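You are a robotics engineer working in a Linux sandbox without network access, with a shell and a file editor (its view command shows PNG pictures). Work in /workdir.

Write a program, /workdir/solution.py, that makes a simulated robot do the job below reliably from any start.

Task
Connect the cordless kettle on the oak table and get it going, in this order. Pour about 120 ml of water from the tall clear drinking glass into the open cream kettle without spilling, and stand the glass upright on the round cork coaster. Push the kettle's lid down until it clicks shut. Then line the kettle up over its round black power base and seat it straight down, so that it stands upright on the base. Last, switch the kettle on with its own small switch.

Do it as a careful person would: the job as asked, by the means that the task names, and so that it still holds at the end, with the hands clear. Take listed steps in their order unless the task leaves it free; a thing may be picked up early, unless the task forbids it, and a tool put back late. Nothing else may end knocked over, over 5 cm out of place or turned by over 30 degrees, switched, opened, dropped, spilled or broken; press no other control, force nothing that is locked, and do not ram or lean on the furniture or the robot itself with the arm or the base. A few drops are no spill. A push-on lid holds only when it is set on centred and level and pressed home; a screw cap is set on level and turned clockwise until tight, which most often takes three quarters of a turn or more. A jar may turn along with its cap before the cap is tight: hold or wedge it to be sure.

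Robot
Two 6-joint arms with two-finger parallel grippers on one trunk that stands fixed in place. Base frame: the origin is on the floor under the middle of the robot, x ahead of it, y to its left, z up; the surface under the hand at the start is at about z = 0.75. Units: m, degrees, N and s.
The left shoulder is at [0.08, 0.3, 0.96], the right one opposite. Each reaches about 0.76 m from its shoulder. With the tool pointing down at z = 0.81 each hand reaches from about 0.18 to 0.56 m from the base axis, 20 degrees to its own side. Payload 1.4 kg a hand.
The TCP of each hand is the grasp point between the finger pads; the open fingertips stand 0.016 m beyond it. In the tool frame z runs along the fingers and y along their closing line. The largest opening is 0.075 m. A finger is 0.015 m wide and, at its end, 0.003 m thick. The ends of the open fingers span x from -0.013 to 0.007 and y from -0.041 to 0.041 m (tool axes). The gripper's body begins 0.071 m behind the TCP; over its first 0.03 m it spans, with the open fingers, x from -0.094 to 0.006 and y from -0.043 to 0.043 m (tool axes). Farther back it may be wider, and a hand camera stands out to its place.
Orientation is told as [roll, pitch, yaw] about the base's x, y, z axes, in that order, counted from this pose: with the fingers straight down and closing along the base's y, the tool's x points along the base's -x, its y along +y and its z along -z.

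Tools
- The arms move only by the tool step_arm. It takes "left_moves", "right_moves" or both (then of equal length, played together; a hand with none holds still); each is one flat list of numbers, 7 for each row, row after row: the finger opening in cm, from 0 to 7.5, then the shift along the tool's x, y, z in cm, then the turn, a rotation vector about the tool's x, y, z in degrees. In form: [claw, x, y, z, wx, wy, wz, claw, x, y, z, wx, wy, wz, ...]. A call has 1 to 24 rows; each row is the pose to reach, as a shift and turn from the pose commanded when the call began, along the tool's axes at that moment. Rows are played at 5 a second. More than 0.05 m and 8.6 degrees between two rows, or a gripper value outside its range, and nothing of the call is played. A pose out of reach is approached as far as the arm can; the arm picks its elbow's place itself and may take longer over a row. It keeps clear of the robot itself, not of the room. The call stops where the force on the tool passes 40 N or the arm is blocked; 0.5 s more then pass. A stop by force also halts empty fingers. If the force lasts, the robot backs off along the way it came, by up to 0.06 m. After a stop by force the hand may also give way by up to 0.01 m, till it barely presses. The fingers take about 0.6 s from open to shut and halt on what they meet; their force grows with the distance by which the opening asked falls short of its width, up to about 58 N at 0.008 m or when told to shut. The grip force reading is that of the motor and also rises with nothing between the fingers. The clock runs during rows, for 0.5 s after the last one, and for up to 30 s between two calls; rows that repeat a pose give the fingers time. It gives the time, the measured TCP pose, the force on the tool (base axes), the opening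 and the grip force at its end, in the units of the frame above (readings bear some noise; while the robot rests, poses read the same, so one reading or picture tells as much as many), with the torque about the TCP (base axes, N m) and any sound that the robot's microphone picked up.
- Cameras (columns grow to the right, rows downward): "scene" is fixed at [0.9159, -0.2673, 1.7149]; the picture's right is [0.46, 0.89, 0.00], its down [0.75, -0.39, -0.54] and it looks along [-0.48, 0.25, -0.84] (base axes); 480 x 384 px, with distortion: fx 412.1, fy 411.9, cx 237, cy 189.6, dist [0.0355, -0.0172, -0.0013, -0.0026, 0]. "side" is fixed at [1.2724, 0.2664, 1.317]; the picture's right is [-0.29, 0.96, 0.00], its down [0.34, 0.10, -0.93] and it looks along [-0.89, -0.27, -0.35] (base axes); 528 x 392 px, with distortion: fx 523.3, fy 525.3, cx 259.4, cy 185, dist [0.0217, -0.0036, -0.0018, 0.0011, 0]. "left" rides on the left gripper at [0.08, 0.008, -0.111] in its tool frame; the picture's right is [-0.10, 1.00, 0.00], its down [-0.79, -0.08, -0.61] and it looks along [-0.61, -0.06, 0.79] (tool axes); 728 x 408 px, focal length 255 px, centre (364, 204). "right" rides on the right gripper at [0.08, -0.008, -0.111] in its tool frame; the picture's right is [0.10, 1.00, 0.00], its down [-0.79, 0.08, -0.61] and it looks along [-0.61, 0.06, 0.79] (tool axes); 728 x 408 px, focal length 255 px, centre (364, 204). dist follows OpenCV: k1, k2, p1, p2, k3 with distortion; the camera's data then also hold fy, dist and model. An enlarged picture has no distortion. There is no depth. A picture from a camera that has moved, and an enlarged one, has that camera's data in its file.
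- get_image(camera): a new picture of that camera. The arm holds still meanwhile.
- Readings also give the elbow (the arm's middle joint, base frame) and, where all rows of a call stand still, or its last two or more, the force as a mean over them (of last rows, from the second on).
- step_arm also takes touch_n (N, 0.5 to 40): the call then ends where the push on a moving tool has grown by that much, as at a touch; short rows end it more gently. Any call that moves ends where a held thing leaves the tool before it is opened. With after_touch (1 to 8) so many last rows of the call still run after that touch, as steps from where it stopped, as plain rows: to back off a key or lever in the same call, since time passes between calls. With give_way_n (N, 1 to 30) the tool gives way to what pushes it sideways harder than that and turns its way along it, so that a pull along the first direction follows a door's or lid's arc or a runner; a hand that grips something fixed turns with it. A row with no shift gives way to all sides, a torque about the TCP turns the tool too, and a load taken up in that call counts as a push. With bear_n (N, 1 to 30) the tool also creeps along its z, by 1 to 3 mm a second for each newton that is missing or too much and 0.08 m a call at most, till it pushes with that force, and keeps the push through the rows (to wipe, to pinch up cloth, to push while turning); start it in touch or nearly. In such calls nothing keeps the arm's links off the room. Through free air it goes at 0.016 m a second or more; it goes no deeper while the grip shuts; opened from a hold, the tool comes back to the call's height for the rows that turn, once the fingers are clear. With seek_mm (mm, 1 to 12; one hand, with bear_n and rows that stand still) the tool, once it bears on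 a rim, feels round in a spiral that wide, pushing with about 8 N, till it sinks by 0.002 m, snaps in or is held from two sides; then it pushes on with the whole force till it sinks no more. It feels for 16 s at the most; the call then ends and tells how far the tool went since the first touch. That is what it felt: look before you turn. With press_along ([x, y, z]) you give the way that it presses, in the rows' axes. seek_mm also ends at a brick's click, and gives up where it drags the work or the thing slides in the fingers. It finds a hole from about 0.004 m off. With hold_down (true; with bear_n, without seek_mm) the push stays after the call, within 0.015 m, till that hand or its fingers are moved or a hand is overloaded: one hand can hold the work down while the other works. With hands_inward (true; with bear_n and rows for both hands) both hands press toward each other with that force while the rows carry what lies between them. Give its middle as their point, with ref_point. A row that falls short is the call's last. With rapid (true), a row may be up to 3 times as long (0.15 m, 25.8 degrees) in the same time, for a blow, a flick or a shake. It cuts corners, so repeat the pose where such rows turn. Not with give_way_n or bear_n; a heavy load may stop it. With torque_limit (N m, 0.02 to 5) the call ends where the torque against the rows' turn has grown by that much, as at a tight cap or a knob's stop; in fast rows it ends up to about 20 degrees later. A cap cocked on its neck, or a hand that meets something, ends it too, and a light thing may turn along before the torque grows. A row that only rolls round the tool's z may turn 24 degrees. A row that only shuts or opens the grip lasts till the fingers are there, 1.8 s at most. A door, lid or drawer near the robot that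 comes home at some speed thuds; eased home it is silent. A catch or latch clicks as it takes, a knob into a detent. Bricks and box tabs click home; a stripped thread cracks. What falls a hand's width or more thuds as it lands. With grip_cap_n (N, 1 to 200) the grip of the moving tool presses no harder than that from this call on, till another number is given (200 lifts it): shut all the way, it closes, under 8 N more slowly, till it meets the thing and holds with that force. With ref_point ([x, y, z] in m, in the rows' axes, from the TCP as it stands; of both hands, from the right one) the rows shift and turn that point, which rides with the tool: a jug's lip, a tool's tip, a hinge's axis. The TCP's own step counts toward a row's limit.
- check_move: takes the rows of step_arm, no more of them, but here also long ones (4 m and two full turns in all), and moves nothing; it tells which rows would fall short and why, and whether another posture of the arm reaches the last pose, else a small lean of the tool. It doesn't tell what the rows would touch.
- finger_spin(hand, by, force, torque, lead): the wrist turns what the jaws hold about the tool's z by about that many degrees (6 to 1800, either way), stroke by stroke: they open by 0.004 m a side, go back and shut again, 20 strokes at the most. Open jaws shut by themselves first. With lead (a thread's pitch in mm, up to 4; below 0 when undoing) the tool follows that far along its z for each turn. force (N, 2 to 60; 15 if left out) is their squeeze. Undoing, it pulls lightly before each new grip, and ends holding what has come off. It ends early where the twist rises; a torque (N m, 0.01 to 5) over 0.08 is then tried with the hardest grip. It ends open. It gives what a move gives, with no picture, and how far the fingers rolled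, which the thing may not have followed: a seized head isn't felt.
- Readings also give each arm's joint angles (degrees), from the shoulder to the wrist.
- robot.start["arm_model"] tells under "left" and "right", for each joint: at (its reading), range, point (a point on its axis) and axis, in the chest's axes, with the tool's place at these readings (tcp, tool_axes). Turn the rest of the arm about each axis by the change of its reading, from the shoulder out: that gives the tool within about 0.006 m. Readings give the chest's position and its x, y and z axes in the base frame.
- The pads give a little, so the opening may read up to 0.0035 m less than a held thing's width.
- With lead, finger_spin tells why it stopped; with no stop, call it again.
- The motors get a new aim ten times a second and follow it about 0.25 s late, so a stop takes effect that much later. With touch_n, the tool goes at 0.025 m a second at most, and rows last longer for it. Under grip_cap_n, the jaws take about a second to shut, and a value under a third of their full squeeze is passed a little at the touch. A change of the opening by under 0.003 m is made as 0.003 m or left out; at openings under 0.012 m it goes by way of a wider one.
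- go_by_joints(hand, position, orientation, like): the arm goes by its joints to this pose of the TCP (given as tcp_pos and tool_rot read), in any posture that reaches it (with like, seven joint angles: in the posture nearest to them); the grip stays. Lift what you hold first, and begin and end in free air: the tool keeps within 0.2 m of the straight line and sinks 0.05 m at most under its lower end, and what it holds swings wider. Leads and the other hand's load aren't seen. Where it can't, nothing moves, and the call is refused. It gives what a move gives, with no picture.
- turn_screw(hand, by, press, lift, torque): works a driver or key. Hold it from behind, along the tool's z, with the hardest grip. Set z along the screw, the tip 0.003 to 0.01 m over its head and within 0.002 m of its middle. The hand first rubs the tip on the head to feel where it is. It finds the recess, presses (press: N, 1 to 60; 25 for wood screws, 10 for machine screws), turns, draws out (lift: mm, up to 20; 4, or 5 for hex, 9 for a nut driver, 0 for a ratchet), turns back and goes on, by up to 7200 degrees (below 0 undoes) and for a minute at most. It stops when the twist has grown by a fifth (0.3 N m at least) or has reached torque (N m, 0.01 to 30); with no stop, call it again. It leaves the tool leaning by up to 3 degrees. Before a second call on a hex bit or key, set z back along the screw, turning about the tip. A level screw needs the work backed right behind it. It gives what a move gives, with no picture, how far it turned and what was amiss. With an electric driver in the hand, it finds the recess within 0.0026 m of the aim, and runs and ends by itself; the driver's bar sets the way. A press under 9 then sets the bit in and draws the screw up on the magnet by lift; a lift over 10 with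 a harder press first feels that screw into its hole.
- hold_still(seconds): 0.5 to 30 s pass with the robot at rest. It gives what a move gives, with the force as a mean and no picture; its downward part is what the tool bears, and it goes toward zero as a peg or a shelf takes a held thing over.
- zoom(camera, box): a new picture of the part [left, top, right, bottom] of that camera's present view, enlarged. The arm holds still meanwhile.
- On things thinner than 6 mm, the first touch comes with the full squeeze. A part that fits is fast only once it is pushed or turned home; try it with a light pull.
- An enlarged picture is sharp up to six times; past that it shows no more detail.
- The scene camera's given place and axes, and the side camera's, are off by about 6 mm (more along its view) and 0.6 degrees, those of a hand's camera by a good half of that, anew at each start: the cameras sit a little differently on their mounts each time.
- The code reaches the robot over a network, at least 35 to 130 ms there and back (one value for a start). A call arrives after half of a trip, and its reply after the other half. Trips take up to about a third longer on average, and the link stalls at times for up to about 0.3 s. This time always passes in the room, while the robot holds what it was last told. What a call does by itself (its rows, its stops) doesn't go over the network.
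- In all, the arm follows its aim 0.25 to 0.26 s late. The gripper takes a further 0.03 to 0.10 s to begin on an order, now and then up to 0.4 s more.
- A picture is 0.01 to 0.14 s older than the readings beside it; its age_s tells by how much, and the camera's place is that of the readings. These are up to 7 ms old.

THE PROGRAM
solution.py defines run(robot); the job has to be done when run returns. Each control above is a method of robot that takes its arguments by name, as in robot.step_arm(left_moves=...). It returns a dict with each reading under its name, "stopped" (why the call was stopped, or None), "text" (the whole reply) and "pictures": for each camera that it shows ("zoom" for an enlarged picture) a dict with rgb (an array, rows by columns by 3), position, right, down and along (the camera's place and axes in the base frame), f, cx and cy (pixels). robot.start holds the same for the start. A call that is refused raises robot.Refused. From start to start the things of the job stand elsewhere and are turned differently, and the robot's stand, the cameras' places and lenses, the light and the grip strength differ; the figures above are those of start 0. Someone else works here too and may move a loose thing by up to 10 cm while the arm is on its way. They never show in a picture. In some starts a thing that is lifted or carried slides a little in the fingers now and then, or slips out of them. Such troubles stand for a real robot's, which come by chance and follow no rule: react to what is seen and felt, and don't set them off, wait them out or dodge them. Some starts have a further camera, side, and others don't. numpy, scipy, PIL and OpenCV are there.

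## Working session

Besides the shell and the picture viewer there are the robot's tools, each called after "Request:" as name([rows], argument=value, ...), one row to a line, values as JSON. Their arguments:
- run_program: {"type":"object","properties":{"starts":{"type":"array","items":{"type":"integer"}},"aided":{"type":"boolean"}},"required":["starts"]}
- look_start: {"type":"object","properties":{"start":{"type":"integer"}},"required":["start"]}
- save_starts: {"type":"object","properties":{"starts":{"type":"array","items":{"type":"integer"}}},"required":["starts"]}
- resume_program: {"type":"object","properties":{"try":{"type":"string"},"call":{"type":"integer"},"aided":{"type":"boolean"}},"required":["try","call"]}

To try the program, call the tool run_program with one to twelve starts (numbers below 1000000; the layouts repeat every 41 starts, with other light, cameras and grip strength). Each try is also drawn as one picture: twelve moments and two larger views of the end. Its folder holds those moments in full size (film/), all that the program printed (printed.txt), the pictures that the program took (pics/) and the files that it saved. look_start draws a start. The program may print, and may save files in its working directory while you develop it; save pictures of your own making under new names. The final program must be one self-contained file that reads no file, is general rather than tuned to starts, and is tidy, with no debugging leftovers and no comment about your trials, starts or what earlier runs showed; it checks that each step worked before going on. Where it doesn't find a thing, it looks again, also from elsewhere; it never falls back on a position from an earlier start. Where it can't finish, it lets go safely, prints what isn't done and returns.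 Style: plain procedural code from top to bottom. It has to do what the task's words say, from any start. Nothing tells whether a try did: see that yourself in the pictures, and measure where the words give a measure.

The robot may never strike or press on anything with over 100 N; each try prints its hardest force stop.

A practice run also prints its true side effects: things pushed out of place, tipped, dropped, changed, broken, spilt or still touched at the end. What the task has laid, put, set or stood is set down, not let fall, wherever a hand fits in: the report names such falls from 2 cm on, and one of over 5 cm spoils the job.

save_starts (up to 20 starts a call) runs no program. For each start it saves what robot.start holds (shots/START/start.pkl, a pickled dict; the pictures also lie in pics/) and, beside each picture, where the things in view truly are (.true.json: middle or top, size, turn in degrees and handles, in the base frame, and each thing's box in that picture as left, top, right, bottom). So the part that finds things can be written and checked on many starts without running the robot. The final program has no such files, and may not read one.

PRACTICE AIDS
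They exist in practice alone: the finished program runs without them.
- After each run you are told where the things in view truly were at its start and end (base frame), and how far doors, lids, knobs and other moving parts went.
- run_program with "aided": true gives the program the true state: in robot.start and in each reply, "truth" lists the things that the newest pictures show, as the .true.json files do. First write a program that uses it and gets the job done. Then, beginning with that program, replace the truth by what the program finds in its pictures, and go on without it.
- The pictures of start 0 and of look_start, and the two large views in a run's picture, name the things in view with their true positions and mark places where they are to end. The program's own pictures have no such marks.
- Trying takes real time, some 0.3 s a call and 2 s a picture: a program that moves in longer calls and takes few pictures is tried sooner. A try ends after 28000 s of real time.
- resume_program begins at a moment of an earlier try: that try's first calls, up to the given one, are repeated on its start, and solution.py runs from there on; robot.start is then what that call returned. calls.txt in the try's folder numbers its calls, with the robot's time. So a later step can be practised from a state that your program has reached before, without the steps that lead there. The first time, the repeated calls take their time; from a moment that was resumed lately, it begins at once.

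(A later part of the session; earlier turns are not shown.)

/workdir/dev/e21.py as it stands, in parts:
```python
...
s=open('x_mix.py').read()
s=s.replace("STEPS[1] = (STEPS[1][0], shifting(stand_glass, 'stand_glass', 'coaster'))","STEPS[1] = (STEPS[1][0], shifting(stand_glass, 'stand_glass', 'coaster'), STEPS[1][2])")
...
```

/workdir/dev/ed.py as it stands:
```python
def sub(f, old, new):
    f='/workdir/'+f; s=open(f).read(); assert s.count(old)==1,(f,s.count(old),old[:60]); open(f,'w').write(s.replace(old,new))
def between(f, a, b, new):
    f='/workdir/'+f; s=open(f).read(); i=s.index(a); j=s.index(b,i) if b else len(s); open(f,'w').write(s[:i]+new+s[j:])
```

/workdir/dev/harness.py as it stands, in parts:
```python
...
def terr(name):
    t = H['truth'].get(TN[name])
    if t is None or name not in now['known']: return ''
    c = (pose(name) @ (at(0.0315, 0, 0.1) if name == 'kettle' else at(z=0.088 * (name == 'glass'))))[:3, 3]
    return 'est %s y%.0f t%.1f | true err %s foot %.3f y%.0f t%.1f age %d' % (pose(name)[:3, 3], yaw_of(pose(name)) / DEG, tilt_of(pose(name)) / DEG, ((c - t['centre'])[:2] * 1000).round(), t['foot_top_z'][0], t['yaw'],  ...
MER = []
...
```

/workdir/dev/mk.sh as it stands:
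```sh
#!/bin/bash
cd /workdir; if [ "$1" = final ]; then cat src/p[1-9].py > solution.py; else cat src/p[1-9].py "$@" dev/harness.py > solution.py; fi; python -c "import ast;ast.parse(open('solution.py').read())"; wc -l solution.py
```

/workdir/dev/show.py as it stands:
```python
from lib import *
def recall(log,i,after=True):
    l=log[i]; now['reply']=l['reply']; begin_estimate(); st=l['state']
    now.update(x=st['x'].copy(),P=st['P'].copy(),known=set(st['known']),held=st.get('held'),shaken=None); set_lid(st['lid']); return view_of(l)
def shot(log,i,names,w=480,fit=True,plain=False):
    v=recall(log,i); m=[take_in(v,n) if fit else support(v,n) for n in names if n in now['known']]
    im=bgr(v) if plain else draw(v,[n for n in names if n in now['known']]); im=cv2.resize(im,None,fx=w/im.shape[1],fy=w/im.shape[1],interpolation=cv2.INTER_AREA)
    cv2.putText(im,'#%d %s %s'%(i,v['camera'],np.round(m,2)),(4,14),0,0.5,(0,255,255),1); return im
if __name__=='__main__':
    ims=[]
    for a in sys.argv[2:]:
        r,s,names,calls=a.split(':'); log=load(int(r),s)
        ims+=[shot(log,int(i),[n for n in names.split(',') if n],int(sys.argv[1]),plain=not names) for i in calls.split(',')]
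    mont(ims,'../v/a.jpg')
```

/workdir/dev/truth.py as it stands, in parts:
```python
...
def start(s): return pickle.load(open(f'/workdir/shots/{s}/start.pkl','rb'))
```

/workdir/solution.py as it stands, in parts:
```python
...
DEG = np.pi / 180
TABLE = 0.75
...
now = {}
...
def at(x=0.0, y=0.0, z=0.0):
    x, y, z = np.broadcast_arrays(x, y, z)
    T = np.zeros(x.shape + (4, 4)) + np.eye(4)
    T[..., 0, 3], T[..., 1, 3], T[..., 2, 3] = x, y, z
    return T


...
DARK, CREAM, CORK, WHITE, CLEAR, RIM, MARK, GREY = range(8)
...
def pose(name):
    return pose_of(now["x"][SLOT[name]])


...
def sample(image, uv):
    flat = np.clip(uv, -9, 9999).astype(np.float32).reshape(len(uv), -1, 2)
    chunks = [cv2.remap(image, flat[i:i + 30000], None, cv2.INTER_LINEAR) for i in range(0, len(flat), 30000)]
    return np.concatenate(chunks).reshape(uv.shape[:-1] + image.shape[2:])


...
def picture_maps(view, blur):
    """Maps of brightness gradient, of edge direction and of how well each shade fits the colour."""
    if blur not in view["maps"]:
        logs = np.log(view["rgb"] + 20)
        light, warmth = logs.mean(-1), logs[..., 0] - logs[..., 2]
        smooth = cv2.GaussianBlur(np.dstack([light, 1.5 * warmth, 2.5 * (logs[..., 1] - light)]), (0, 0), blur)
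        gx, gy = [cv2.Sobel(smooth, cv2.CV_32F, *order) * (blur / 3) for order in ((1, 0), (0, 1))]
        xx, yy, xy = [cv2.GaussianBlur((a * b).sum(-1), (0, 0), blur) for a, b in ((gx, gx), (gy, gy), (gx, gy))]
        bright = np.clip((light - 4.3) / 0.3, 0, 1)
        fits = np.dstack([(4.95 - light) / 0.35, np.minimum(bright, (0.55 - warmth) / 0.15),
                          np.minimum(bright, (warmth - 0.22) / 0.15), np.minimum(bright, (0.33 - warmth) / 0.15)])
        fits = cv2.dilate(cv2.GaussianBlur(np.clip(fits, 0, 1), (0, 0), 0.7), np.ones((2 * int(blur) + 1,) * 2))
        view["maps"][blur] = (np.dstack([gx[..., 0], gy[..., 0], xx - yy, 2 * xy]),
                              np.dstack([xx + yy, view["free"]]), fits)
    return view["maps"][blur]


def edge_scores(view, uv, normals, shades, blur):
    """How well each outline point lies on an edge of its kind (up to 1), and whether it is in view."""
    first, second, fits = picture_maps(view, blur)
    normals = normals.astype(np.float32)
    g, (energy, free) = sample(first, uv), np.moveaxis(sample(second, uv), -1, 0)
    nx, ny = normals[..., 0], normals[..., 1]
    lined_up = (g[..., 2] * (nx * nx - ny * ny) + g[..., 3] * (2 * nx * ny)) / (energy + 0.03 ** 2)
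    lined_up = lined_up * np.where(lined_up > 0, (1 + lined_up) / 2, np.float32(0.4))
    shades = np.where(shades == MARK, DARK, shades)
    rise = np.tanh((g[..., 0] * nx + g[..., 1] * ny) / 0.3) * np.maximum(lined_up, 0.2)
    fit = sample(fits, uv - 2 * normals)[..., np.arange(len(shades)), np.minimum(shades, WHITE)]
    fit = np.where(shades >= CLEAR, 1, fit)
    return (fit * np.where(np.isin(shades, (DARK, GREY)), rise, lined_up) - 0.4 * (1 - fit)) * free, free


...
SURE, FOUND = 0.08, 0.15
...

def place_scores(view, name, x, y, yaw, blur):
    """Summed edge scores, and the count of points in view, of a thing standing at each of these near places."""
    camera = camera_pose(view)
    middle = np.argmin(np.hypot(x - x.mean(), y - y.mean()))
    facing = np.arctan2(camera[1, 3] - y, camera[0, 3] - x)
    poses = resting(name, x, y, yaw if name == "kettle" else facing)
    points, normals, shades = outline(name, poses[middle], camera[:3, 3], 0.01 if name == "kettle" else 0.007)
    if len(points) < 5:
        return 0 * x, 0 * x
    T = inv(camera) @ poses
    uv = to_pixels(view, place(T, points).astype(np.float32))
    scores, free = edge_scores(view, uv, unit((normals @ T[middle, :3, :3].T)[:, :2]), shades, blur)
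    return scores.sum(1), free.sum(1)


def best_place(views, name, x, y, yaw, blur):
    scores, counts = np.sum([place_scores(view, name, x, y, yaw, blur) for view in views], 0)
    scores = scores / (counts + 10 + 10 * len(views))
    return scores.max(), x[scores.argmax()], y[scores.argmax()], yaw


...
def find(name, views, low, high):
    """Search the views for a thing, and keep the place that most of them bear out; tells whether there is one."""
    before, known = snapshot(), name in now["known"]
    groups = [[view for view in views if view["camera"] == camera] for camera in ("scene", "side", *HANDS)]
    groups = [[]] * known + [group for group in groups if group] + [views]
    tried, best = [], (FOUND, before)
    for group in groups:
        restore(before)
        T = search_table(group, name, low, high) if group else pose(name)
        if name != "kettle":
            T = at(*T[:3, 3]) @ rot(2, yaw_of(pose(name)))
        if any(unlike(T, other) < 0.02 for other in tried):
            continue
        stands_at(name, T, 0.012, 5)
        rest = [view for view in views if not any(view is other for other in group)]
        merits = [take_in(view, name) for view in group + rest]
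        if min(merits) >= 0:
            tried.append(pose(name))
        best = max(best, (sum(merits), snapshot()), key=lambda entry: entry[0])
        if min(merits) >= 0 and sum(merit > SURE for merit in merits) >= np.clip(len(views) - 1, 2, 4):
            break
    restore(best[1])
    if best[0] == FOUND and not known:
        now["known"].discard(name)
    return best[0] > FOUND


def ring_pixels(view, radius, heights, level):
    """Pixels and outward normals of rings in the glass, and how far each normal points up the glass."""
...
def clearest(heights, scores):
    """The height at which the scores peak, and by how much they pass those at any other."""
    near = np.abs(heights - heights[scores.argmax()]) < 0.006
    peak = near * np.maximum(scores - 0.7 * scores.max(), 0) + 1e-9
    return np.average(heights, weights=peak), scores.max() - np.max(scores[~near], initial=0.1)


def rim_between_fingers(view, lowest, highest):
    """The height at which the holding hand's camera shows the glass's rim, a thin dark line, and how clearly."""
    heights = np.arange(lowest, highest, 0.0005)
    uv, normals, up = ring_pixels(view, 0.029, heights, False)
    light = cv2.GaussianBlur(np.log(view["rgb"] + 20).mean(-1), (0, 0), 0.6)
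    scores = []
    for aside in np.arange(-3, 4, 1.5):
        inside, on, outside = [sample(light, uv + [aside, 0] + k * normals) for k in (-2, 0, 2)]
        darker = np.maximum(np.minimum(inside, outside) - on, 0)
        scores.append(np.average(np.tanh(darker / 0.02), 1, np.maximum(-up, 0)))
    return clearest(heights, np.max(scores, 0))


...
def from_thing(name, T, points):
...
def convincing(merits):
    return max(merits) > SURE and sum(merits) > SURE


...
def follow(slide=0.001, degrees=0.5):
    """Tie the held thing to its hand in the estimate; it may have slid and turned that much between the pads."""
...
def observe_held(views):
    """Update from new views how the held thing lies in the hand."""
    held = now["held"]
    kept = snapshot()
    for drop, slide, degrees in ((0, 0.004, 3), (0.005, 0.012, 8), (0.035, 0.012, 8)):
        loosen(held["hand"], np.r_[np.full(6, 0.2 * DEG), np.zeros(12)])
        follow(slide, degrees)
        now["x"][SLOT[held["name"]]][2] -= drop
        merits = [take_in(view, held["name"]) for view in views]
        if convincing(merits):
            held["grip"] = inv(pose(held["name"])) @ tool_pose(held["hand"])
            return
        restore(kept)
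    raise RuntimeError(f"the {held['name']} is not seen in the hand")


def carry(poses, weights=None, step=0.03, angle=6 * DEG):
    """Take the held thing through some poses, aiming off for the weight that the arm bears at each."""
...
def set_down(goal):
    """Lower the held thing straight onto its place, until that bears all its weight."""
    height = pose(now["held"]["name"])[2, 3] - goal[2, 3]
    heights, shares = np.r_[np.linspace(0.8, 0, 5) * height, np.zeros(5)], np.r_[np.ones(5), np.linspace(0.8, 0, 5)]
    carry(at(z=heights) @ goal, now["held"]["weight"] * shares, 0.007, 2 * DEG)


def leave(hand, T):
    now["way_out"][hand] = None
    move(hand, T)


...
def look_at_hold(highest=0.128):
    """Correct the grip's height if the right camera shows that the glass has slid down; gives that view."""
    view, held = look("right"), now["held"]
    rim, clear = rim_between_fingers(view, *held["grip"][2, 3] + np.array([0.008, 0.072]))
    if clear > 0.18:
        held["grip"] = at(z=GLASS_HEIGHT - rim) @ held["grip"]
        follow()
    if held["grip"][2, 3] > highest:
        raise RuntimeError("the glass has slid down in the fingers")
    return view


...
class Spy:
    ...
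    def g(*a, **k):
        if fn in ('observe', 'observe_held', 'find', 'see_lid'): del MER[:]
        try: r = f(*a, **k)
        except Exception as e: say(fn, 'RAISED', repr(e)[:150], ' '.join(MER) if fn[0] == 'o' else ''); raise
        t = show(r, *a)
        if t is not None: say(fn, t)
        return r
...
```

```bash
cd /workdir && cat > dev/e22.py <<'E'
from ed import *
sub('p2', '''    """Maps of brightness gradient, of edge direction and of how well each shade fits the colour."""
''', '''    """Maps of brightness gradient, of edge direction and of how well each shade fits the colour.

    In an overexposed picture dark things look grey, and light things vanish where it is all white.
    """
''')
sub('p2', '''        fits = np.dstack([(4.95 - light) / 0.35, np.minimum''', '''        glare = np.mean(view["rgb"].max(-1) > 253)
        white = cv2.erode(np.uint8(view["rgb"].min(-1) > 248), np.ones((7, 7)))
        fits = np.dstack([(4.95 + 0.7 * glare - light) / 0.35, np.minimum''')
sub('p2', '''np.dstack([xx + yy, view["free"]]), fits)''', '''np.dstack([xx + yy, view["free"], white]), fits)''')
sub('p2', '''    g, (energy, free) = sample''', '''    g, (energy, free, white) = sample''')
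sub('p2', '''    rise = np.tanh((g[..., 0] * nx''', '''    free = free * (1 - white * ~np.isin(shades, (DARK, GREY)))
    rise = np.tanh((g[..., 0] * nx''')
sub('p2', '''def place_scores(view''', '''def has_room(name, poses):
    """Whether a thing could stand at each of these poses: the glass and the coaster cannot be inside the others."""
    others = now["known"] & {"kettle", "base"} if name in ("glass", "coaster") else []
    return np.all([from_thing(other, pose(other), poses[:, :3, 3] + [0, 0, 0.015]) > 0.018 for other in others], 0)


def place_scores(view''')
sub('p2', '''    scores = scores / (counts + 10 + 10 * len(views))
''', '''    scores = np.where(has_room(name, at(x, y, TABLE)), scores / (counts + 10 + 10 * len(views)), -1)
''')
sub('p2', '''        if min(merits) >= 0:
            tried.append(pose(name))
''', '''        if not has_room(name, pose(name)[None]):
            continue
        if min(merits) >= 0:
            tried.append(pose(name))
''')
between('p2', '''    """The height at which the holding hand's camera''', '''    return clearest(heights, np.max(scores, 0))''', '''    """The height at which the holding hand's camera shows the glass's rim, and how clearly.

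    The rim is a thin dark line with the same colour on both sides, unlike the edges of things behind the glass.
    """
    heights = np.arange(lowest, highest, 0.0005)
    uv, normals, up = ring_pixels(view, 0.029, heights, False)
    logs = cv2.GaussianBlur(np.log(view["rgb"] + 20), (0, 0), 0.6)
    scores = []
    for aside in np.arange(-3, 4, 1.5):
        inside, on, outside = [sample(logs, uv + [aside, 0] + k * normals) for k in (-2, 0, 2)]
        darker = np.maximum(np.minimum(inside.mean(-1), outside.mean(-1)) - on.mean(-1), 0)
        alike = np.abs(inside - outside).max(-1) < 0.06
        scores.append(np.average(alike * np.tanh(darker / 0.02), 1, np.maximum(-up, 0)))
''')
sub('p5', "if clear > 0.18:", "if clear > 0.2:")
sub('p4', '''    return max(merits) > SURE and sum(merits) > SURE
''', '''    """Whether two views are sure of a thing, or one is and the others do not outweigh it."""
    return sum(merit > SURE for merit in merits) > 1 or min(max(merits), sum(merits)) > SURE
''')
between('p4', '''    height = pose(now["held"]["name"])[2, 3] - goal[2, 3]''', '''def leave(hand, T)''', '''    held = now["held"]
    weights = held["weight"] * np.r_[np.ones(5), np.linspace(0.8, 0, 5)]
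    for _ in range(6):
        height = pose(held["name"])[2, 3] - goal[2, 3]
        carry(at(z=height * np.r_[np.linspace(0.8, 0, 5), np.zeros(5)]) @ goal, weights, 0.007, 2 * DEG)
        sunk = goal[2, 3] - pose(held["name"])[2, 3]
        if sunk < 0.008:
            break
        # The arm has sagged on, so the thing is still in the air: it sits higher in the fingers than was thought.
        held["grip"] = at(z=-sunk) @ held["grip"]
        follow()


''')
E
cat dev/ed.py; cd dev && python e22.py && cd .. && dev/mk.sh && grep -n "def set_down" -A18 solution.py && grep -n "clearest(heights, np.max" -B3 -A3 solution.py && awk 'length>120' src/*.py; grep hold_still runs/033_start42/calls.txt | tr '\n' ' '
```

```text
def sub(f, old, new):
    f='/workdir/'+f; s=open(f).read(); assert s.count(old)==1,(f,s.count(old),old[:60]); open(f,'w').write(s.replace(old,new))
def between(f, a, b, new):
    f='/workdir/'+f; s=open(f).read(); i=s.index(a); j=s.index(b,i) if b else len(s); open(f,'w').write(s[:i]+new+s[j:])Traceback (most recent call last):
  File "/workdir/dev/e22.py", line 2, in <module>
    sub('p2', '''    """Maps of brightness gradient, of edge direction and of how well each shade fits the colour."""
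    ~~~^^^^^^^^^^^^^^^^^^^^^^^^^^^^^^^^^^^^^^^^^^^^^^^^^^^^^^^^^^^^^^^^^^^^^^^^^^^^^^^^^^^^^^^^^^^^^^^^^^^^^^^^^^^^^^
    ''', '''    """Maps of brightness gradient, of edge direction and of how well each shade fits the colour.
    ^^^^^^^^^^^^^^^^^^^^^^^^^^^^^^^^^^^^^^^^^^^^^^^^^^^^^^^^^^^^^^^^^^^^^^^^^^^^^^^^^^^^^^^^^^^^^^^^^^^^^^^^^
    ...<2 lines>...
        """
        ^^^
    ''')
    ^^^^
  File "/workdir/dev/ed.py", line 2, in sub
    f='/workdir/'+f; s=open(f).read(); assert s.count(old)==1,(f,s.count(old),old[:60]); open(f,'w').write(s.replace(old,new))
                       ~~~~^^^
FileNotFoundError: [Errno 2] No such file or directory: '/workdir/p2'
grep: runs/033_start42/calls.txt: No such file or directory
```

```bash
cd /workdir && cp -r src dev/src_033 && cat > dev/ed.py <<'E'
def path(f): return '/workdir/'+(f if '/' in f else 'src/%s.py'%f)
def sub(f, old, new):
    f=path(f); s=open(f).read(); assert s.count(old)==1,(f,s.count(old),old[:60]); open(f,'w').write(s.replace(old,new))
def between(f, a, b, new):
    f=path(f); s=open(f).read(); i=s.index(a); j=s.index(b,i) if b else len(s); open(f,'w').write(s[:i]+new+s[j:])
E
(cd dev && python e22.py) && dev/mk.sh && grep -n "def set_down" -A18 solution.py && grep -n "clearest(heights, np.max" -B3 -A3 solution.py; awk 'length>120' src/*.py; grep hold_still runs/033_start42/calls.txt | tr '\n' ' '
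```

```text
2012 solution.py
1277:def set_down(goal):
1278-    """Lower the held thing straight onto its place, until that bears all its weight."""
1279-    held = now["held"]
1280-    weights = held["weight"] * np.r_[np.ones(5), np.linspace(0.8, 0, 5)]
1281-    for _ in range(6):
1282-        height = pose(held["name"])[2, 3] - goal[2, 3]
1283-        carry(at(z=height * np.r_[np.linspace(0.8, 0, 5), np.zeros(5)]) @ goal, weights, 0.007, 2 * DEG)
1284-        sunk = goal[2, 3] - pose(held["name"])[2, 3]
1285-        if sunk < 0.008:
1286-            break
1287-        # The arm has sagged on, so the thing is still in the air: it sits higher in the fingers than was thought.
1288-        held["grip"] = at(z=-sunk) @ held["grip"]
1289-        follow()
1290-
1291-
1292-def leave(hand, T):
1293-    now["way_out"][hand] = None
1294-    move(hand, T)
1295-
746-        darker = np.maximum(np.minimum(inside.mean(-1), outside.mean(-1)) - on.mean(-1), 0)
747-        alike = np.abs(inside - outside).max(-1) < 0.06
748-        scores.append(np.average(alike * np.tanh(darker / 0.02), 1, np.maximum(-up, 0)))
749:    return clearest(heights, np.max(scores, 0))
750-
751-
752-def water_level(view, lowest, highest):
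85 121.6 s hold_still 94 133.7 s hold_still 96 136.6 s hold_still 97 139.2 s hold_still 100 148.3 s hold_still 110 160.0 s hold_still 112 162.8 s hold_still 114 165.7 s hold_still 115 168.3 s hold_still 118 177.7 s hold_still 127 189.1 s hold_still 129 191.9 s hold_still 131 194.8 s hold_still 132 197.4 s hold_still 135 206.8 s hold_still 167 243.2 s hold_still 
```

```bash
cd /workdir && cat > dev/x_false.py <<'E'


# ---- dev: pretend that the glass has slid, to try the set-down by feel
_lah, _sd, _X = look_at_hold, set_down, {}
def _on(): return int(abs(now["robot"].start["left_joint angles"][1] + now["robot"].start["right_joint angles"][3]) * 10 + 0.5) % 2 == 0
def look_at_hold(*a):
    if _on() and not _X.get('a'):
        _X['a'] = 1; now["held"]["grip"] = at(z=0.05) @ now["held"]["grip"]; follow(); print('INJ false slide')
        raise RuntimeError("the glass has slid down in the fingers")
    return _lah(*a)
def set_down(goal):
    if _on() and now["held"]["name"] == "glass" and now["tipped"] and not _X.get('b'):
        _X['b'] = 1; now["held"]["grip"] = at(z=0.02) @ now["held"]["grip"]; follow(); print('INJ false 2cm')
    return _sd(goal)
E
dev/mk.sh dev/x_false.py
```

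```text
2026 solution.py
```

Request:
run_program(starts=[41,46,147,114,139,141,130,111,52,164,79,159], aided=true)

```text
start 41: the simulator could not run this start; take another

start 46: the program ran to its end; ended at 415 s after 243 calls; force stops 0; side effects: none; picture: runs/041_start46/film.png
truly, at the start (base frame, m): tall glass middle [0.491, -0.224, 0.838], turned -97.0 degrees; kettle middle [0.557, -0.059, 0.848], turned 7.0 degrees; coaster middle [0.616, -0.227, 0.753], turned 16.0 degrees; kettle lid middle [0.579, -0.056, 1.006], turned to 81.8 degrees (shut 0.0, open 82.0); kettle base top [0.602, 0.279, 0.767], turned 102.0 degrees; kettle switch middle [0.593, -0.152, 0.772], turned to 0.0 degrees (shut 0.0, open 14.0); kettle base cord middle [0.497, 0.417, 0.775]; kettle plug middle [0.52, 0.458, 0.89], turned 0.0 degrees; kettle base middle [0.602, 0.279, 0.761], turned 102.0 degrees; sugar bowl lid middle [0.53, -0.41, 0.826], turned 90.0 degrees; sugar bowl middle [0.53, -0.41, 0.782], turned 90.0 degrees; iron plug middle [0.77, 0.458, 0.89], turned 0.0 degrees; water jug middle [0.55, -0.65, 0.855], turned 120.0 degrees
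truly, at the end (base frame, m): tall glass middle [0.612, -0.226, 0.844], turned -136.0 degrees; kettle middle [0.582, 0.257, 0.864], turned -129.0 degrees; coaster middle [0.616, -0.227, 0.753], turned 16.0 degrees; kettle lid middle [0.6, 0.279, 0.965], turned to -0.0 degrees (shut 0.0, open 82.0); kettle base top [0.602, 0.279, 0.767], turned 102.0 degrees; kettle switch middle [0.493, 0.3, 0.779], turned to 14.0 degrees (shut 0.0, open 14.0); kettle plug middle [0.52, 0.458, 0.89], turned 0.0 degrees; sugar bowl lid middle [0.53, -0.41, 0.826], turned 90.0 degrees; kettle base cord middle [0.497, 0.417, 0.775]; sugar bowl middle [0.53, -0.41, 0.782], turned 90.0 degrees
truly, parts that move: kettle lid turns from 0 (shut) to 82 (open) degrees: 81.8 at the start, -0 to 82 on the way, -0 at the end; kettle switch turns from 0 (shut) to 14 (open) degrees: 0 at the start, 0 to 14 on the way, 14 at the end; iron heat dial turns from 0 (shut) to 270 (open) degrees: 0 at the start, 0 to 0 on the way, 0 at the end
Trouble with pouring the water into the kettle: the kettle is not where it was.
INJ false slide
Trouble with pouring the water into the kettle: the glass has slid down in the fingers.
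Poured about 124 ml.
INJ false 2cm
All steps are done.
calls 243 sim 415.2 real 1894 cpu 130

start 147: the program ran to its end; ended at 288 s after 161 calls; force stops 0; side effects: none; picture: runs/041_start147/film.png
truly, at the start (base frame, m): tall glass middle [0.326, -0.129, 0.838], turned 83.0 degrees; kettle middle [0.493, -0.027, 0.848], turned 86.0 degrees; coaster middle [0.578, -0.206, 0.753], turned -91.0 degrees; kettle lid middle [0.494, -0.005, 1.006], turned to 81.8 degrees (shut 0.0, open 82.0); kettle base top [0.453, 0.382, 0.767], turned 154.0 degrees; kettle switch middle [0.591, -0.009, 0.772], turned to 0.0 degrees (shut 0.0, open 14.0); sugar bowl lid middle [0.38, -0.31, 0.826], turned 90.0 degrees; sugar bowl middle [0.38, -0.31, 0.782], turned 90.0 degrees; kettle base middle [0.453, 0.382, 0.761], turned 154.0 degrees; kettle base cord middle [0.341, 0.479, 0.774]; kettle plug middle [0.37, 0.558, 0.89], turned 0.0 degrees; water jug middle [0.4, -0.55, 0.855], turned 120.0 degrees; upholstery button middle [0.625, -0.34, 0.758], turned 90.0 degrees; upholstery button middle [0.62, -0.45, 0.758], turned 90.0 degrees; upholstery button middle [0.67, -0.4, 0.758], turned 90.0 degrees; iron plug middle [0.62, 0.558, 0.89], turned 0.0 degrees
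truly, at the end (base frame, m): tall glass middle [0.576, -0.201, 0.844], turned 75.0 degrees; kettle middle [0.436, 0.354, 0.864], turned -114.0 degrees; coaster middle [0.578, -0.206, 0.753], turned -91.0 degrees; kettle lid middle [0.448, 0.38, 0.965], turned to -0.0 degrees (shut 0.0, open 82.0); kettle base top [0.453, 0.382, 0.767], turned 154.0 degrees; kettle switch middle [0.34, 0.372, 0.779], turned to 14.0 degrees (shut 0.0, open 14.0); sugar bowl lid middle [0.38, -0.31, 0.826], turned 90.0 degrees; sugar bowl middle [0.38, -0.31, 0.782], turned 90.0 degrees; kettle plug middle [0.37, 0.558, 0.89], turned 0.0 degrees; kettle base cord middle [0.341, 0.479, 0.774]; kettle base middle [0.453, 0.382, 0.761], turned 154.0 degrees; water jug middle [0.4, -0.55, 0.855], turned 120.0 degrees
truly, parts that move: kettle lid turns from 0 (shut) to 82 (open) degrees: 81.8 at the start, -0 to 81.8 on the way, -0 at the end; kettle switch turns from 0 (shut) to 14 (open) degrees: 0 at the start, 0 to 14 on the way, 14 at the end; dial turns from 0 (shut) to 355 (open) degrees: 0 at the start, 0 to 0 on the way, 0 at the end; iron heat dial turns from 0 (shut) to 270 (open) degrees: 0 at the start, 0 to 0 on the way, 0 at the end
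Poured about 115 ml.
All steps are done.
calls 161 sim 288.4 real 1549 cpu 86

start 114: the program ran to its end; ended at 387 s after 234 calls; force stops 0; side effects: none; picture: runs/041_start114/film.png
truly, at the start (base frame, m): tall glass middle [0.464, -0.302, 0.838], turned 75.0 degrees; kettle middle [0.433, -0.109, 0.848], turned 5.0 degrees; coaster middle [0.598, -0.345, 0.753], turned 21.0 degrees; kettle lid middle [0.455, -0.107, 1.006], turned to 81.8 degrees (shut 0.0, open 82.0); kettle base top [0.516, 0.254, 0.767], turned 162.0 degrees; kettle switch middle [0.466, -0.203, 0.772], turned to 0.0 degrees (shut 0.0, open 14.0); kettle base cord middle [0.403, 0.354, 0.779]; kettle plug middle [0.42, 0.458, 0.89], turned 0.0 degrees; kettle base middle [0.516, 0.254, 0.761], turned 162.0 degrees; water jug middle [0.45, -0.65, 0.855], turned 120.0 degrees; sugar bowl lid middle [0.43, -0.41, 0.826], turned 90.0 degrees; sugar bowl middle [0.43, -0.41, 0.782], turned 90.0 degrees; iron plug middle [0.67, 0.458, 0.89], turned 0.0 degrees; spray bottle middle [0.42, -0.86, 0.885], turned 70.0 degrees; dial middle [0.6, -0.73, 0.798], turned to 0.0 degrees (shut 0.0, open 355.0); kitchen timer middle [0.6, -0.73, 0.767], turned 90.0 degrees
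truly, at the end (base frame, m): tall glass middle [0.594, -0.343, 0.844], turned 80.0 degrees; kettle middle [0.498, 0.228, 0.864], turned -130.0 degrees; coaster middle [0.598, -0.345, 0.753], turned 21.0 degrees; kettle lid middle [0.517, 0.249, 0.965], turned to -0.0 degrees (shut 0.0, open 82.0); kettle base top [0.516, 0.254, 0.767], turned 162.0 degrees; kettle switch middle [0.41, 0.272, 0.779], turned to 14.0 degrees (shut 0.0, open 14.0); kettle plug middle [0.42, 0.458, 0.89], turned 0.0 degrees; sugar bowl lid middle [0.43, -0.41, 0.826], turned 90.0 degrees; kettle base cord middle [0.403, 0.354, 0.779]; sugar bowl middle [0.43, -0.41, 0.782], turned 90.0 degrees; kettle base middle [0.516, 0.254, 0.761], turned 162.0 degrees
truly, parts that move: kettle lid turns from 0 (shut) to 82 (open) degrees: 81.8 at the start, -0 to 82 on the way, -0 at the end; kettle switch turns from 0 (shut) to 14 (open) degrees: 0 at the start, 0 to 14 on the way, 14 at the end; dial turns from 0 (shut) to 355 (open) degrees: 0 at the start, 0 to 0 on the way, 0 at the end; iron heat dial turns from 0 (shut) to 270 (open) degrees: 0 at the start, 0 to 0 on the way, 0 at the end
INJ false slide
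Trouble with pouring the water into the kettle: the glass has slid down in the fingers.
Poured about 124 ml.
INJ false 2cm
All steps are done.
calls 234 sim 387.1 real 1763 cpu 95

start 139: the program ran to its end; ended at 387 s after 237 calls; force stops 0; side effects: none; picture: runs/041_start139/film.png
truly, at the start (base frame, m): tall glass middle [0.333, -0.128, 0.838], turned -140.0 degrees; kettle middle [0.468, 0.035, 0.848], turned -4.0 degrees; coaster middle [0.476, -0.135, 0.753], turned -103.0 degrees; kettle lid middle [0.49, 0.034, 1.006], turned to 81.8 degrees (shut 0.0, open 82.0); kettle base top [0.443, 0.325, 0.767], turned 13.0 degrees; kettle switch middle [0.485, -0.063, 0.772], turned to 0.0 degrees (shut 0.0, open 14.0); sugar bowl lid middle [0.33, -0.31, 0.826], turned 90.0 degrees; sugar bowl middle [0.33, -0.31, 0.782], turned 90.0 degrees; kettle base middle [0.443, 0.325, 0.761], turned 13.0 degrees; kettle base cord middle [0.423, 0.473, 0.793]; upholstery button middle [0.575, -0.34, 0.758], turned 90.0 degrees; kettle plug middle [0.32, 0.558, 0.89], turned 0.0 degrees; upholstery button middle [0.57, -0.45, 0.758], turned 90.0 degrees; water jug middle [0.35, -0.55, 0.855], turned 120.0 degrees; upholstery button middle [0.62, -0.4, 0.758], turned 90.0 degrees; iron plug middle [0.57, 0.558, 0.89], turned 0.0 degrees
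truly, at the end (base frame, m): tall glass middle [0.47, -0.133, 0.844], turned -161.0 degrees; kettle middle [0.426, 0.297, 0.864], turned -119.0 degrees; coaster middle [0.476, -0.135, 0.753], turned -103.0 degrees; kettle lid middle [0.44, 0.322, 0.965], turned to -0.0 degrees (shut 0.0, open 82.0); kettle base top [0.443, 0.325, 0.767], turned 13.0 degrees; kettle switch middle [0.331, 0.324, 0.779], turned to 14.0 degrees (shut 0.0, open 14.0); sugar bowl lid middle [0.33, -0.31, 0.826], turned 90.0 degrees; sugar bowl middle [0.33, -0.31, 0.782], turned 90.0 degrees; kettle plug middle [0.32, 0.558, 0.89], turned 0.0 degrees; kettle base middle [0.443, 0.325, 0.761], turned 13.0 degrees; water jug middle [0.35, -0.55, 0.855], turned 120.0 degrees; kettle base cord middle [0.423, 0.473, 0.793]
truly, parts that move: kettle lid turns from 0 (shut) to 82 (open) degrees: 81.8 at the start, -0 to 81.9 on the way, -0 at the end; kettle switch turns from 0 (shut) to 14 (open) degrees: 0 at the start, 0 to 14 on the way, 14 at the end; dial turns from 0 (shut) to 355 (open) degrees: 0 at the start, 0 to 0 on the way, 0 at the end; iron heat dial turns from 0 (shut) to 270 (open) degrees: 0 at the start, 0 to 0 on the way, 0 at the end
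INJ false slide
Trouble with pouring the water into the kettle: the glass has slid down in the fingers.
Poured about 122 ml.
INJ false 2cm
All steps are done.
calls 237 sim 387.2 real 1880 cpu 93

start 141: the simulator could not run this start; take another

start 130: the program ran to its end; ended at 325 s after 184 calls; force stops 0; side effects: none; picture: runs/041_start130/film.png
truly, at the start (base frame, m): tall glass middle [0.354, -0.251, 0.838], turned 39.0 degrees; kettle middle [0.466, 0.012, 0.848], turned -5.0 degrees; coaster middle [0.491, -0.145, 0.753], turned -87.0 degrees; kettle lid middle [0.488, 0.011, 1.006], turned to 81.8 degrees (shut 0.0, open 82.0); kettle base top [0.434, 0.288, 0.767], turned 50.0 degrees; kettle switch middle [0.481, -0.086, 0.772], turned to 0.0 degrees (shut 0.0, open 14.0); sugar bowl lid middle [0.33, -0.36, 0.826], turned 90.0 degrees; kettle base middle [0.434, 0.288, 0.761], turned 50.0 degrees; sugar bowl middle [0.33, -0.36, 0.782], turned 90.0 degrees; kettle base cord middle [0.376, 0.46, 0.773]; kettle plug middle [0.32, 0.508, 0.89], turned 0.0 degrees; upholstery button middle [0.575, -0.39, 0.758], turned 90.0 degrees; iron plug middle [0.57, 0.508, 0.89], turned 0.0 degrees; upholstery button middle [0.57, -0.5, 0.758], turned 90.0 degrees; upholstery button middle [0.62, -0.45, 0.758], turned 90.0 degrees; water jug middle [0.35, -0.6, 0.855], turned 120.0 degrees
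truly, at the end (base frame, m): tall glass middle [0.496, -0.144, 0.844], turned 108.0 degrees; kettle middle [0.418, 0.26, 0.864], turned -124.0 degrees; coaster middle [0.491, -0.145, 0.753], turned -88.0 degrees; kettle lid middle [0.434, 0.283, 0.965], turned to -0.0 degrees (shut 0.0, open 82.0); kettle base top [0.434, 0.288, 0.767], turned 50.0 degrees; kettle switch middle [0.325, 0.294, 0.779], turned to 14.0 degrees (shut 0.0, open 14.0); sugar bowl lid middle [0.33, -0.36, 0.826], turned 90.0 degrees; kettle plug middle [0.32, 0.508, 0.89], turned 0.0 degrees; sugar bowl middle [0.33, -0.36, 0.782], turned 90.0 degrees; kettle base middle [0.434, 0.288, 0.761], turned 50.0 degrees; kettle base cord middle [0.376, 0.46, 0.773]; water jug middle [0.35, -0.6, 0.855], turned 120.0 degrees; iron plug middle [0.57, 0.508, 0.89], turned 0.0 degrees
truly, parts that move: kettle lid turns from 0 (shut) to 82 (open) degrees: 81.8 at the start, -0 to 82 on the way, -0 at the end; kettle switch turns from 0 (shut) to 14 (open) degrees: 0 at the start, 0 to 14 on the way, 14 at the end; iron heat dial turns from 0 (shut) to 270 (open) degrees: 0 at the start, 0 to 0 on the way, 0 at the end
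Poured about 134 ml.
All steps are done.
calls 184 sim 324.9 real 1577 cpu 82

start 111: the program ran to its end; ended at 377 s after 195 calls; force stops 0; side effects: none; picture: runs/041_start111/film.png
truly, at the start (base frame, m): tall glass middle [0.342, -0.243, 0.838], turned 51.0 degrees; kettle middle [0.502, 0.007, 0.848], turned -163.0 degrees; coaster middle [0.543, -0.234, 0.753], turned 143.0 degrees; kettle lid middle [0.481, 0.0, 1.006], turned to 81.8 degrees (shut 0.0, open 82.0); kettle base top [0.51, 0.313, 0.767], turned 2.0 degrees; kettle switch middle [0.45, 0.092, 0.772], turned to 0.0 degrees (shut 0.0, open 14.0); sugar bowl lid middle [0.38, -0.36, 0.826], turned 90.0 degrees; sugar bowl middle [0.38, -0.36, 0.782], turned 90.0 degrees; kettle base middle [0.51, 0.313, 0.761], turned 2.0 degrees; kettle base cord middle [0.486, 0.433, 0.797]; kettle plug middle [0.37, 0.508, 0.89], turned 0.0 degrees; upholstery button middle [0.625, -0.39, 0.758], turned 90.0 degrees; iron plug middle [0.62, 0.508, 0.89], turned 0.0 degrees; water jug middle [0.4, -0.6, 0.855], turned 120.0 degrees; upholstery button middle [0.62, -0.5, 0.758], turned 90.0 degrees; upholstery button middle [0.67, -0.45, 0.758], turned 90.0 degrees
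truly, at the end (base frame, m): tall glass middle [0.542, -0.234, 0.844], turned 71.0 degrees; kettle middle [0.494, 0.288, 0.864], turned -124.0 degrees; coaster middle [0.543, -0.234, 0.753], turned 143.0 degrees; kettle lid middle [0.51, 0.311, 0.965], turned to -0.0 degrees (shut 0.0, open 82.0); kettle base top [0.51, 0.313, 0.767], turned 2.0 degrees; kettle switch middle [0.402, 0.323, 0.779], turned to 14.0 degrees (shut 0.0, open 14.0); sugar bowl lid middle [0.38, -0.36, 0.826], turned 90.0 degrees; kettle plug middle [0.37, 0.508, 0.89], turned 0.0 degrees; sugar bowl middle [0.38, -0.36, 0.782], turned 90.0 degrees; kettle base cord middle [0.486, 0.433, 0.797]; kettle base middle [0.51, 0.313, 0.761], turned 2.0 degrees; water jug middle [0.4, -0.6, 0.855], turned 120.0 degrees
truly, parts that move: kettle lid turns from 0 (shut) to 82 (open) degrees: 81.8 at the start, -0 to 81.9 on the way, -0 at the end; kettle switch turns from 0 (shut) to 14 (open) degrees: 0 at the start, 0 to 14 on the way, 14 at the end; iron heat dial turns from 0 (shut) to 270 (open) degrees: 0 at the start, 0 to 0 on the way, 0 at the end
Poured about 117 ml.
All steps are done.
calls 195 sim 376.5 real 1860 cpu 91

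start 52: the program ran to its end; ended at 339 s after 200 calls; force stops 0; side effects: none; picture: runs/041_start52/film.png
truly, at the start (base frame, m): tall glass middle [0.447, -0.252, 0.838], turned 32.0 degrees; kettle middle [0.458, -0.088, 0.848], turned 169.0 degrees; coaster middle [0.604, -0.29, 0.753], turned 170.0 degrees; kettle lid middle [0.437, -0.084, 1.006], turned to 81.8 degrees (shut 0.0, open 82.0); kettle base top [0.44, 0.253, 0.767], turned 61.0 degrees; kettle switch middle [0.454, 0.012, 0.772], turned to 0.0 degrees (shut 0.0, open 14.0); kettle base middle [0.44, 0.253, 0.761], turned 61.0 degrees; kettle plug middle [0.42, 0.458, 0.89], turned 0.0 degrees; kettle base cord middle [0.402, 0.417, 0.774]; sugar bowl lid middle [0.43, -0.41, 0.826], turned 90.0 degrees; sugar bowl middle [0.43, -0.41, 0.782], turned 90.0 degrees; iron plug middle [0.67, 0.458, 0.89], turned 0.0 degrees; water jug middle [0.45, -0.65, 0.855], turned 120.0 degrees; upholstery button middle [0.675, -0.44, 0.758], turned 90.0 degrees
truly, at the end (base frame, m): tall glass middle [0.6, -0.29, 0.844], turned 40.0 degrees; kettle middle [0.42, 0.228, 0.864], turned -129.0 degrees; coaster middle [0.604, -0.29, 0.753], turned 170.0 degrees; kettle lid middle [0.438, 0.25, 0.965], turned to -0.0 degrees (shut 0.0, open 82.0); kettle base top [0.44, 0.253, 0.767], turned 61.0 degrees; kettle switch middle [0.332, 0.271, 0.779], turned to 14.0 degrees (shut 0.0, open 14.0); kettle plug middle [0.42, 0.458, 0.89], turned 0.0 degrees; sugar bowl lid middle [0.43, -0.41, 0.826], turned 90.0 degrees; kettle base cord middle [0.402, 0.417, 0.774]; sugar bowl middle [0.43, -0.41, 0.782], turned 90.0 degrees; kettle base middle [0.44, 0.253, 0.761],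 turned 61.0 degrees
truly, parts that move: kettle lid turns from 0 (shut) to 82 (open) degrees: 81.8 at the start, -0 to 82 on the way, -0 at the end; kettle switch turns from 0 (shut) to 14 (open) degrees: 0 at the start, 0 to 14 on the way, 14 at the end; iron heat dial turns from 0 (shut) to 270 (open) degrees: 0 at the start, 0 to 0 on the way, 0 at the end
INJ false slide
Trouble with pouring the water into the kettle: the glass has slid down in the fingers.
Poured about 115 ml.
INJ false 2cm
All steps are done.
calls 200 sim 338.5 real 1621 cpu 95

start 164: the program ran to its end; ended at 375 s after 213 calls; force stops 0; side effects: none; picture: runs/041_start164/film.png
truly, at the start (base frame, m): tall glass middle [0.517, -0.22, 0.838], turned -179.0 degrees; kettle middle [0.548, -0.017, 0.848], turned 136.0 degrees; coaster middle [0.619, -0.216, 0.753], turned 92.0 degrees; kettle lid middle [0.532, -0.002, 1.006], turned to 81.8 degrees (shut 0.0, open 82.0); kettle base top [0.431, 0.361, 0.767], turned -53.0 degrees; kettle switch middle [0.598, 0.069, 0.772], turned to 0.0 degrees (shut 0.0, open 14.0); sugar bowl lid middle [0.43, -0.36, 0.826], turned 90.0 degrees; sugar bowl middle [0.43, -0.36, 0.782], turned 90.0 degrees; kettle base middle [0.431, 0.361, 0.761], turned -53.0 degrees; kettle base cord middle [0.451, 0.4, 0.79]; kettle plug middle [0.42, 0.508, 0.89], turned 0.0 degrees; water jug middle [0.45, -0.6, 0.855], turned 120.0 degrees; upholstery button middle [0.675, -0.39, 0.758], turned 90.0 degrees; iron plug middle [0.67, 0.508, 0.89], turned 0.0 degrees; lid middle [0.71, -0.6, 0.839], turned 90.0 degrees; dial middle [0.6, -0.68, 0.798], turned to 0.0 degrees (shut 0.0, open 355.0)
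truly, at the end (base frame, m): tall glass middle [0.615, -0.216, 0.844], turned -172.0 degrees; kettle middle [0.419, 0.331, 0.867], turned -115.0 degrees; coaster middle [0.619, -0.216, 0.753], turned 92.0 degrees; kettle lid middle [0.425, 0.352, 0.969], turned to -0.0 degrees (shut 0.0, open 82.0); kettle base top [0.431, 0.361, 0.767], turned -53.0 degrees; kettle switch middle [0.327, 0.353, 0.777], turned to 14.0 degrees (shut 0.0, open 14.0); kettle plug middle [0.42, 0.508, 0.89], turned 0.0 degrees; sugar bowl lid middle [0.43, -0.36, 0.826], turned 90.0 degrees; sugar bowl middle [0.43, -0.36, 0.782], turned 90.0 degrees; kettle base middle [0.431, 0.361, 0.761], turned -53.0 degrees; kettle base cord middle [0.452, 0.402, 0.782]
truly, parts that move: kettle lid turns from 0 (shut) to 82 (open) degrees: 81.8 at the start, -0 to 81.9 on the way, -0 at the end; kettle switch turns from 0 (shut) to 14 (open) degrees: 0 at the start, 0 to 14 on the way, 14 at the end; dial turns from 0 (shut) to 355 (open) degrees: 0 at the start, 0 to 0 on the way, 0 at the end; iron heat dial turns from 0 (shut) to 270 (open) degrees: 0 at the start, 0 to 0 on the way, 0 at the end
INJ false slide
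Trouble with pouring the water into the kettle: the glass has slid down in the fingers.
Poured about 117 ml.
INJ false 2cm
All steps are done.
calls 213 sim 374.9 real 1956 cpu 88

start 79: the program ran to its end; ended at 433 s after 240 calls; force stops 0; side effects: none; picture: runs/041_start79/film.png
truly, at the start (base frame, m): tall glass middle [0.39, -0.12, 0.838], turned -10.0 degrees; kettle middle [0.567, 0.051, 0.848], turned -90.0 degrees; coaster middle [0.596, -0.152, 0.753], turned -170.0 degrees; kettle lid middle [0.568, 0.029, 1.006], turned to 81.8 degrees (shut 0.0, open 82.0); kettle base top [0.431, 0.411, 0.767], turned -33.0 degrees; kettle switch middle [0.471, 0.026, 0.772], turned to 0.0 degrees (shut 0.0, open 14.0); sugar bowl lid middle [0.43, -0.31, 0.826], turned 90.0 degrees; sugar bowl middle [0.43, -0.31, 0.782], turned 90.0 degrees; kettle base middle [0.431, 0.411, 0.761], turned -33.0 degrees; kettle base cord middle [0.487, 0.49, 0.779]; kettle plug middle [0.42, 0.558, 0.89], turned 0.0 degrees; water jug middle [0.45, -0.55, 0.855], turned 120.0 degrees; upholstery button middle [0.675, -0.34, 0.758], turned 90.0 degrees; upholstery button middle [0.67, -0.45, 0.758], turned 90.0 degrees; upholstery button middle [0.72, -0.4, 0.758], turned 90.0 degrees; iron plug middle [0.67, 0.558, 0.89], turned 0.0 degrees
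truly, at the end (base frame, m): tall glass middle [0.598, -0.152, 0.844], turned -51.0 degrees; kettle middle [0.42, 0.383, 0.864], turned -109.0 degrees; coaster middle [0.596, -0.152, 0.753], turned -170.0 degrees; kettle lid middle [0.43, 0.409, 0.965], turned to -0.0 degrees (shut 0.0, open 82.0); kettle base top [0.431, 0.411, 0.767], turned -33.0 degrees; kettle switch middle [0.322, 0.392, 0.779], turned to 14.0 degrees (shut 0.0, open 14.0); sugar bowl lid middle [0.43, -0.31, 0.826], turned 90.0 degrees; sugar bowl middle [0.43, -0.31, 0.782], turned 90.0 degrees; kettle plug middle [0.42, 0.558, 0.89], turned 0.0 degrees; kettle base middle [0.431, 0.411, 0.761], turned -33.0 degrees; water jug middle [0.45, -0.55, 0.855], turned 120.0 degrees; kettle base cord middle [0.487, 0.49, 0.779]
truly, parts that move: kettle lid turns from 0 (shut) to 82 (open) degrees: 81.8 at the start, -0 to 82 on the way, -0 at the end; kettle switch turns from 0 (shut) to 14 (open) degrees: 0 at the start, 0 to 14 on the way, 14 at the end; dial turns from 0 (shut) to 355 (open) degrees: 0 at the start, 0 to 0 on the way, 0 at the end; iron heat dial turns from 0 (shut) to 270 (open) degrees: 0 at the start, 0 to 0 on the way, 0 at the end
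Poured about 116 ml.
All steps are done.
calls 240 sim 432.8 real 1872 cpu 100

start 159: the simulator could not run this start; take another
```

```bash
cd /workdir; grep -B6 -m1 "RAISED" runs/041_start46/trace.txt | cut -c1-200; echo; grep -h "water_level\|level_in_hand\|tip_glass" runs/041_start130/trace.txt | cut -c1-110; echo; for s in 46 114 139 52 164; do grep -A9 "grasp right glass" runs/041_start$s/trace.txt | grep carry | head -6 | sed 's/est \[.* \([0-9.]*\) *\] y[-0-9]* /z \1 /; s/true err//; s/age.*//' | cut -c1-100; echo; done | head -24
```

```text
#32 48s observe kettle 2mm le:0.04 ri:0.37 est [ 0.529 -0.065  0.75 ] y8 t0.0 | true err [ 3. -2.] foot 0.750 y7 t0.0 age 0
#32 48s learn_trim 4mm [-0.1  1.  -0.2 -0.   0.1 -0.3]
#34 51s grasp left kettle grip [-44. -37. 184.] down 39.1 roll -6.2 w 0.0064
#35 55s carry W 0.0 lag 19mm est [ 0.458 -0.001  0.753] y78 t4.2 | true err [-14.  -6.] foot 0.739 y73 t10.0 age 0
#36 57s carry W 0.0 lag 14mm est [ 0.458 -0.001  0.756] y79 t0.9 | true err [-14.  -7.] foot 0.742 y73 t8.0 age 0
#40 57s find kettle False ri:0.21 le:-0.27 sc:-0.13 si:-0.05 le:-0.12 ri:0.17 sc:-0.05 si:-0.05 est [ 0.458 -0.001  0.75 ] y79 t0.0 | true err [-13.  -8.] foot 0.742 y73 t8.0 age 0
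#40 57s observe RAISED RuntimeError('the kettle is not where it was') le:-0.01 ri:0.19 sc:-0.04 si:-0.05 sc:0.04 le:-0.28 ri:-0.09 si:-0.05 si:0.07 le:-0.21 ri:-0.14 sc:-0.22 le:0.00 ri:-0.13 sc:-0.18

#22 15s water_level right 80.1 clear 0.77
#83 140s water_level left 81.7 clear 0.16
#84 140s water_level scene 77.9 clear 0.53
#84 140s level_in_hand 77.9 (expected 80.1)
#94 180s tip_glass [116.  -45.   84.4] tipped 84.7 predicted 38.2
#99 189s water_level left 23.9 clear 0.63
#99 189s level_in_hand 23.9 (expected 38.2)

#88 150s carry W 4.7 lag 35mm z 0.778 t0.3 |  [-1. -2.] foot 0.776 y-97 t1.0 
#89 153s carry W 0.0 lag 19mm z 0.733 t4.1 |  [-4. -2.] foot 0.779 y-99 t4.0 
#90 156s carry W 0.0 lag 19mm z 0.734 t3.9 |  [-2. -2.] foot 0.763 y-99 t4.0 
#91 158s carry W 0.0 lag 16mm z 0.735 t3.3 |  [-2. -1.] foot 0.749 y-98 t4.0 
#92 161s carry W 0.0 lag 2mm z 0.748 t0.8 |  [-1. -2.] foot 0.750 y-98 t1.0 
#119 206s carry W 4.7 lag 35mm z 0.777 t0.3 |  [-1. -3.] foot 0.775 y-99 t1.0 

#82 119s carry W 4.7 lag 36mm z 0.779 t0.4 |  [-3. -1.] foot 0.775 y75 t1.0 
#83 122s carry W 0.0 lag 23mm z 0.729 t5.1 |  [-7. -3.] foot 0.773 y77 t5.0 
#84 124s carry W 0.0 lag 22mm z 0.729 t4.8 |  [-6. -1.] foot 0.751 y74 t5.0 
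#85 128s carry W 0.0 lag 3mm z 0.745 t0.7 |  [-4. -1.] foot 0.750 y74 t1.0 
#115 175s carry W 4.7 lag 36mm z  t0.3 |  [-2. -1.] foot 0.777 y74 t1.0 
#117 180s carry W 4.7 lag 25mm z 0.812 t0.5 |  [-2. -2.] foot 0.810 y164 t0.0 

#77 111s carry W 4.7 lag 35mm z 0.782 t0.3 |  [ 8. -3.] foot 0.780 y-141 t1.0 
#78 114s carry W 0.0 lag 22mm z 0.731 t5.0 |  [ 4. -5.] foot 0.777 y-141 t5.0 
#79 117s carry W 0.0 lag 22mm z 0.732 t4.9 |  [ 5. -5.] foot 0.759 y-141 t5.0 
#80 120s carry W 0.0 lag 13mm z 0.739 t3.2 |  [ 6. -4.] foot 0.750 y-141 t3.0 
#81 123s carry W 0.0 lag 0mm z 0.749 t0.4 |  [ 7. -3.] foot 0.750 y-141 t1.0 
#108 167s carry W 4.7 lag 34mm z 0.781 t0.2 |  [ 7. -4.] foot 0.779 y-141 t0.0 

#56 88s carry W 4.7 lag 38mm z 0.781 t0.2 |  [ 3. -3.] foot 0.780 y32 t0.0 
#57 92s carry W 0.0 lag 22mm z 0.733 t4.7 |  [-1. -4.] foot 0.778 y33 t5.0 
#58 95s carry W 0.0 lag 22mm z 0.732 t4.7 |  [ 1. -3.] foot 0.761 y33 t5.0 
```

```bash
cd /workdir && awk -F'[# ]' '$2>=76 && $2<=100' runs/041_start130/trace.txt | sed 's/true err//; s/age.*//' | cut -c1-165; cd dev; python show.py 480 41:130::83,84,99 41:130:glass:83,84,99
```

```text
#76 129s grasp right glass grip [  0.  -1. 100.] down 23.8 roll 0.0 w 0.0589
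#77 132s carry W 4.7 lag 21mm est [ 0.354 -0.254  0.781] y-45 t0.2 |  [ 1. -2.] foot 0.780 y39 t0.0 
#79 136s carry W 4.7 lag 38mm est [ 0.409 -0.168  0.812] y30 t0.5 |  [ 1. -0.] foot 0.809 y113 t0.0 
#82 140s observe_held ri:0.00 le:0.45 grip [ 2. -1. 99.] down 23.3 roll 0.2 w 0.0589 est [ 0.406 -0.17   0.812] y30 t0.1 |  [-1. -1.] foot 0.809 y113 t0.0 
#83 140s water_level left 81.7 clear 0.16
#84 140s water_level scene 77.9 clear 0.53
#84 140s level_in_hand 77.9 (expected 80.1)
#85 146s carry W 4.7 lag 28mm est [ 0.532 -0.096  0.833] y71 t1.1 |  [ 3. -5.] foot 0.829 y154 t0.0 
#87 146s observe kettle 3mm le:0.21 est [0.471 0.017 0.75 ] y92 t0.0 |  [ 3. -3.] foot 0.750 y92 t0.0 
#88 151s carry W 4.7 lag 30mm est [ 0.558 -0.162  0.969] y42 t73.0 |  [ 3. -5.] foot 0.923 y-175 t72.0 
#89 160s carry W 3.5 lag 26mm est [ 0.558 -0.163  0.996] y33 t83.3 |  [ 2. -4.] foot 0.947 y-162 t82.0 
#91 169s carry W 3.5 lag 25mm est [ 0.556 -0.163  1.001] y31 t84.7 |  [ 2. -5.] foot 0.952 y-161 t84.0 
#94 180s carry W 3.7 lag 15mm est [ 0.532 -0.098  0.839] y71 t1.7 |  [ 2. -5.] foot 0.835 y154 t1.0 
#94 180s tip_glass [116.  -45.   84.4] tipped 84.7 predicted 38.2
#95 186s carry W 3.7 lag 29mm est [ 0.411 -0.17   0.811] y30 t0.2 |  [-0. -1.] foot 0.807 y113 t0.0 
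#98 189s observe_held ri:0.00 le:0.41 grip [ 2. -1. 99.] down 23.1 roll 0.1 w 0.0588 est [ 0.41  -0.17   0.811] y30 t0.1 |  [-0. -1.] foot 0.807 y113 t0.0 
#99 189s water_level left 23.9 clear 0.63
#99 189s level_in_hand 23.9 (expected 38.2)
```

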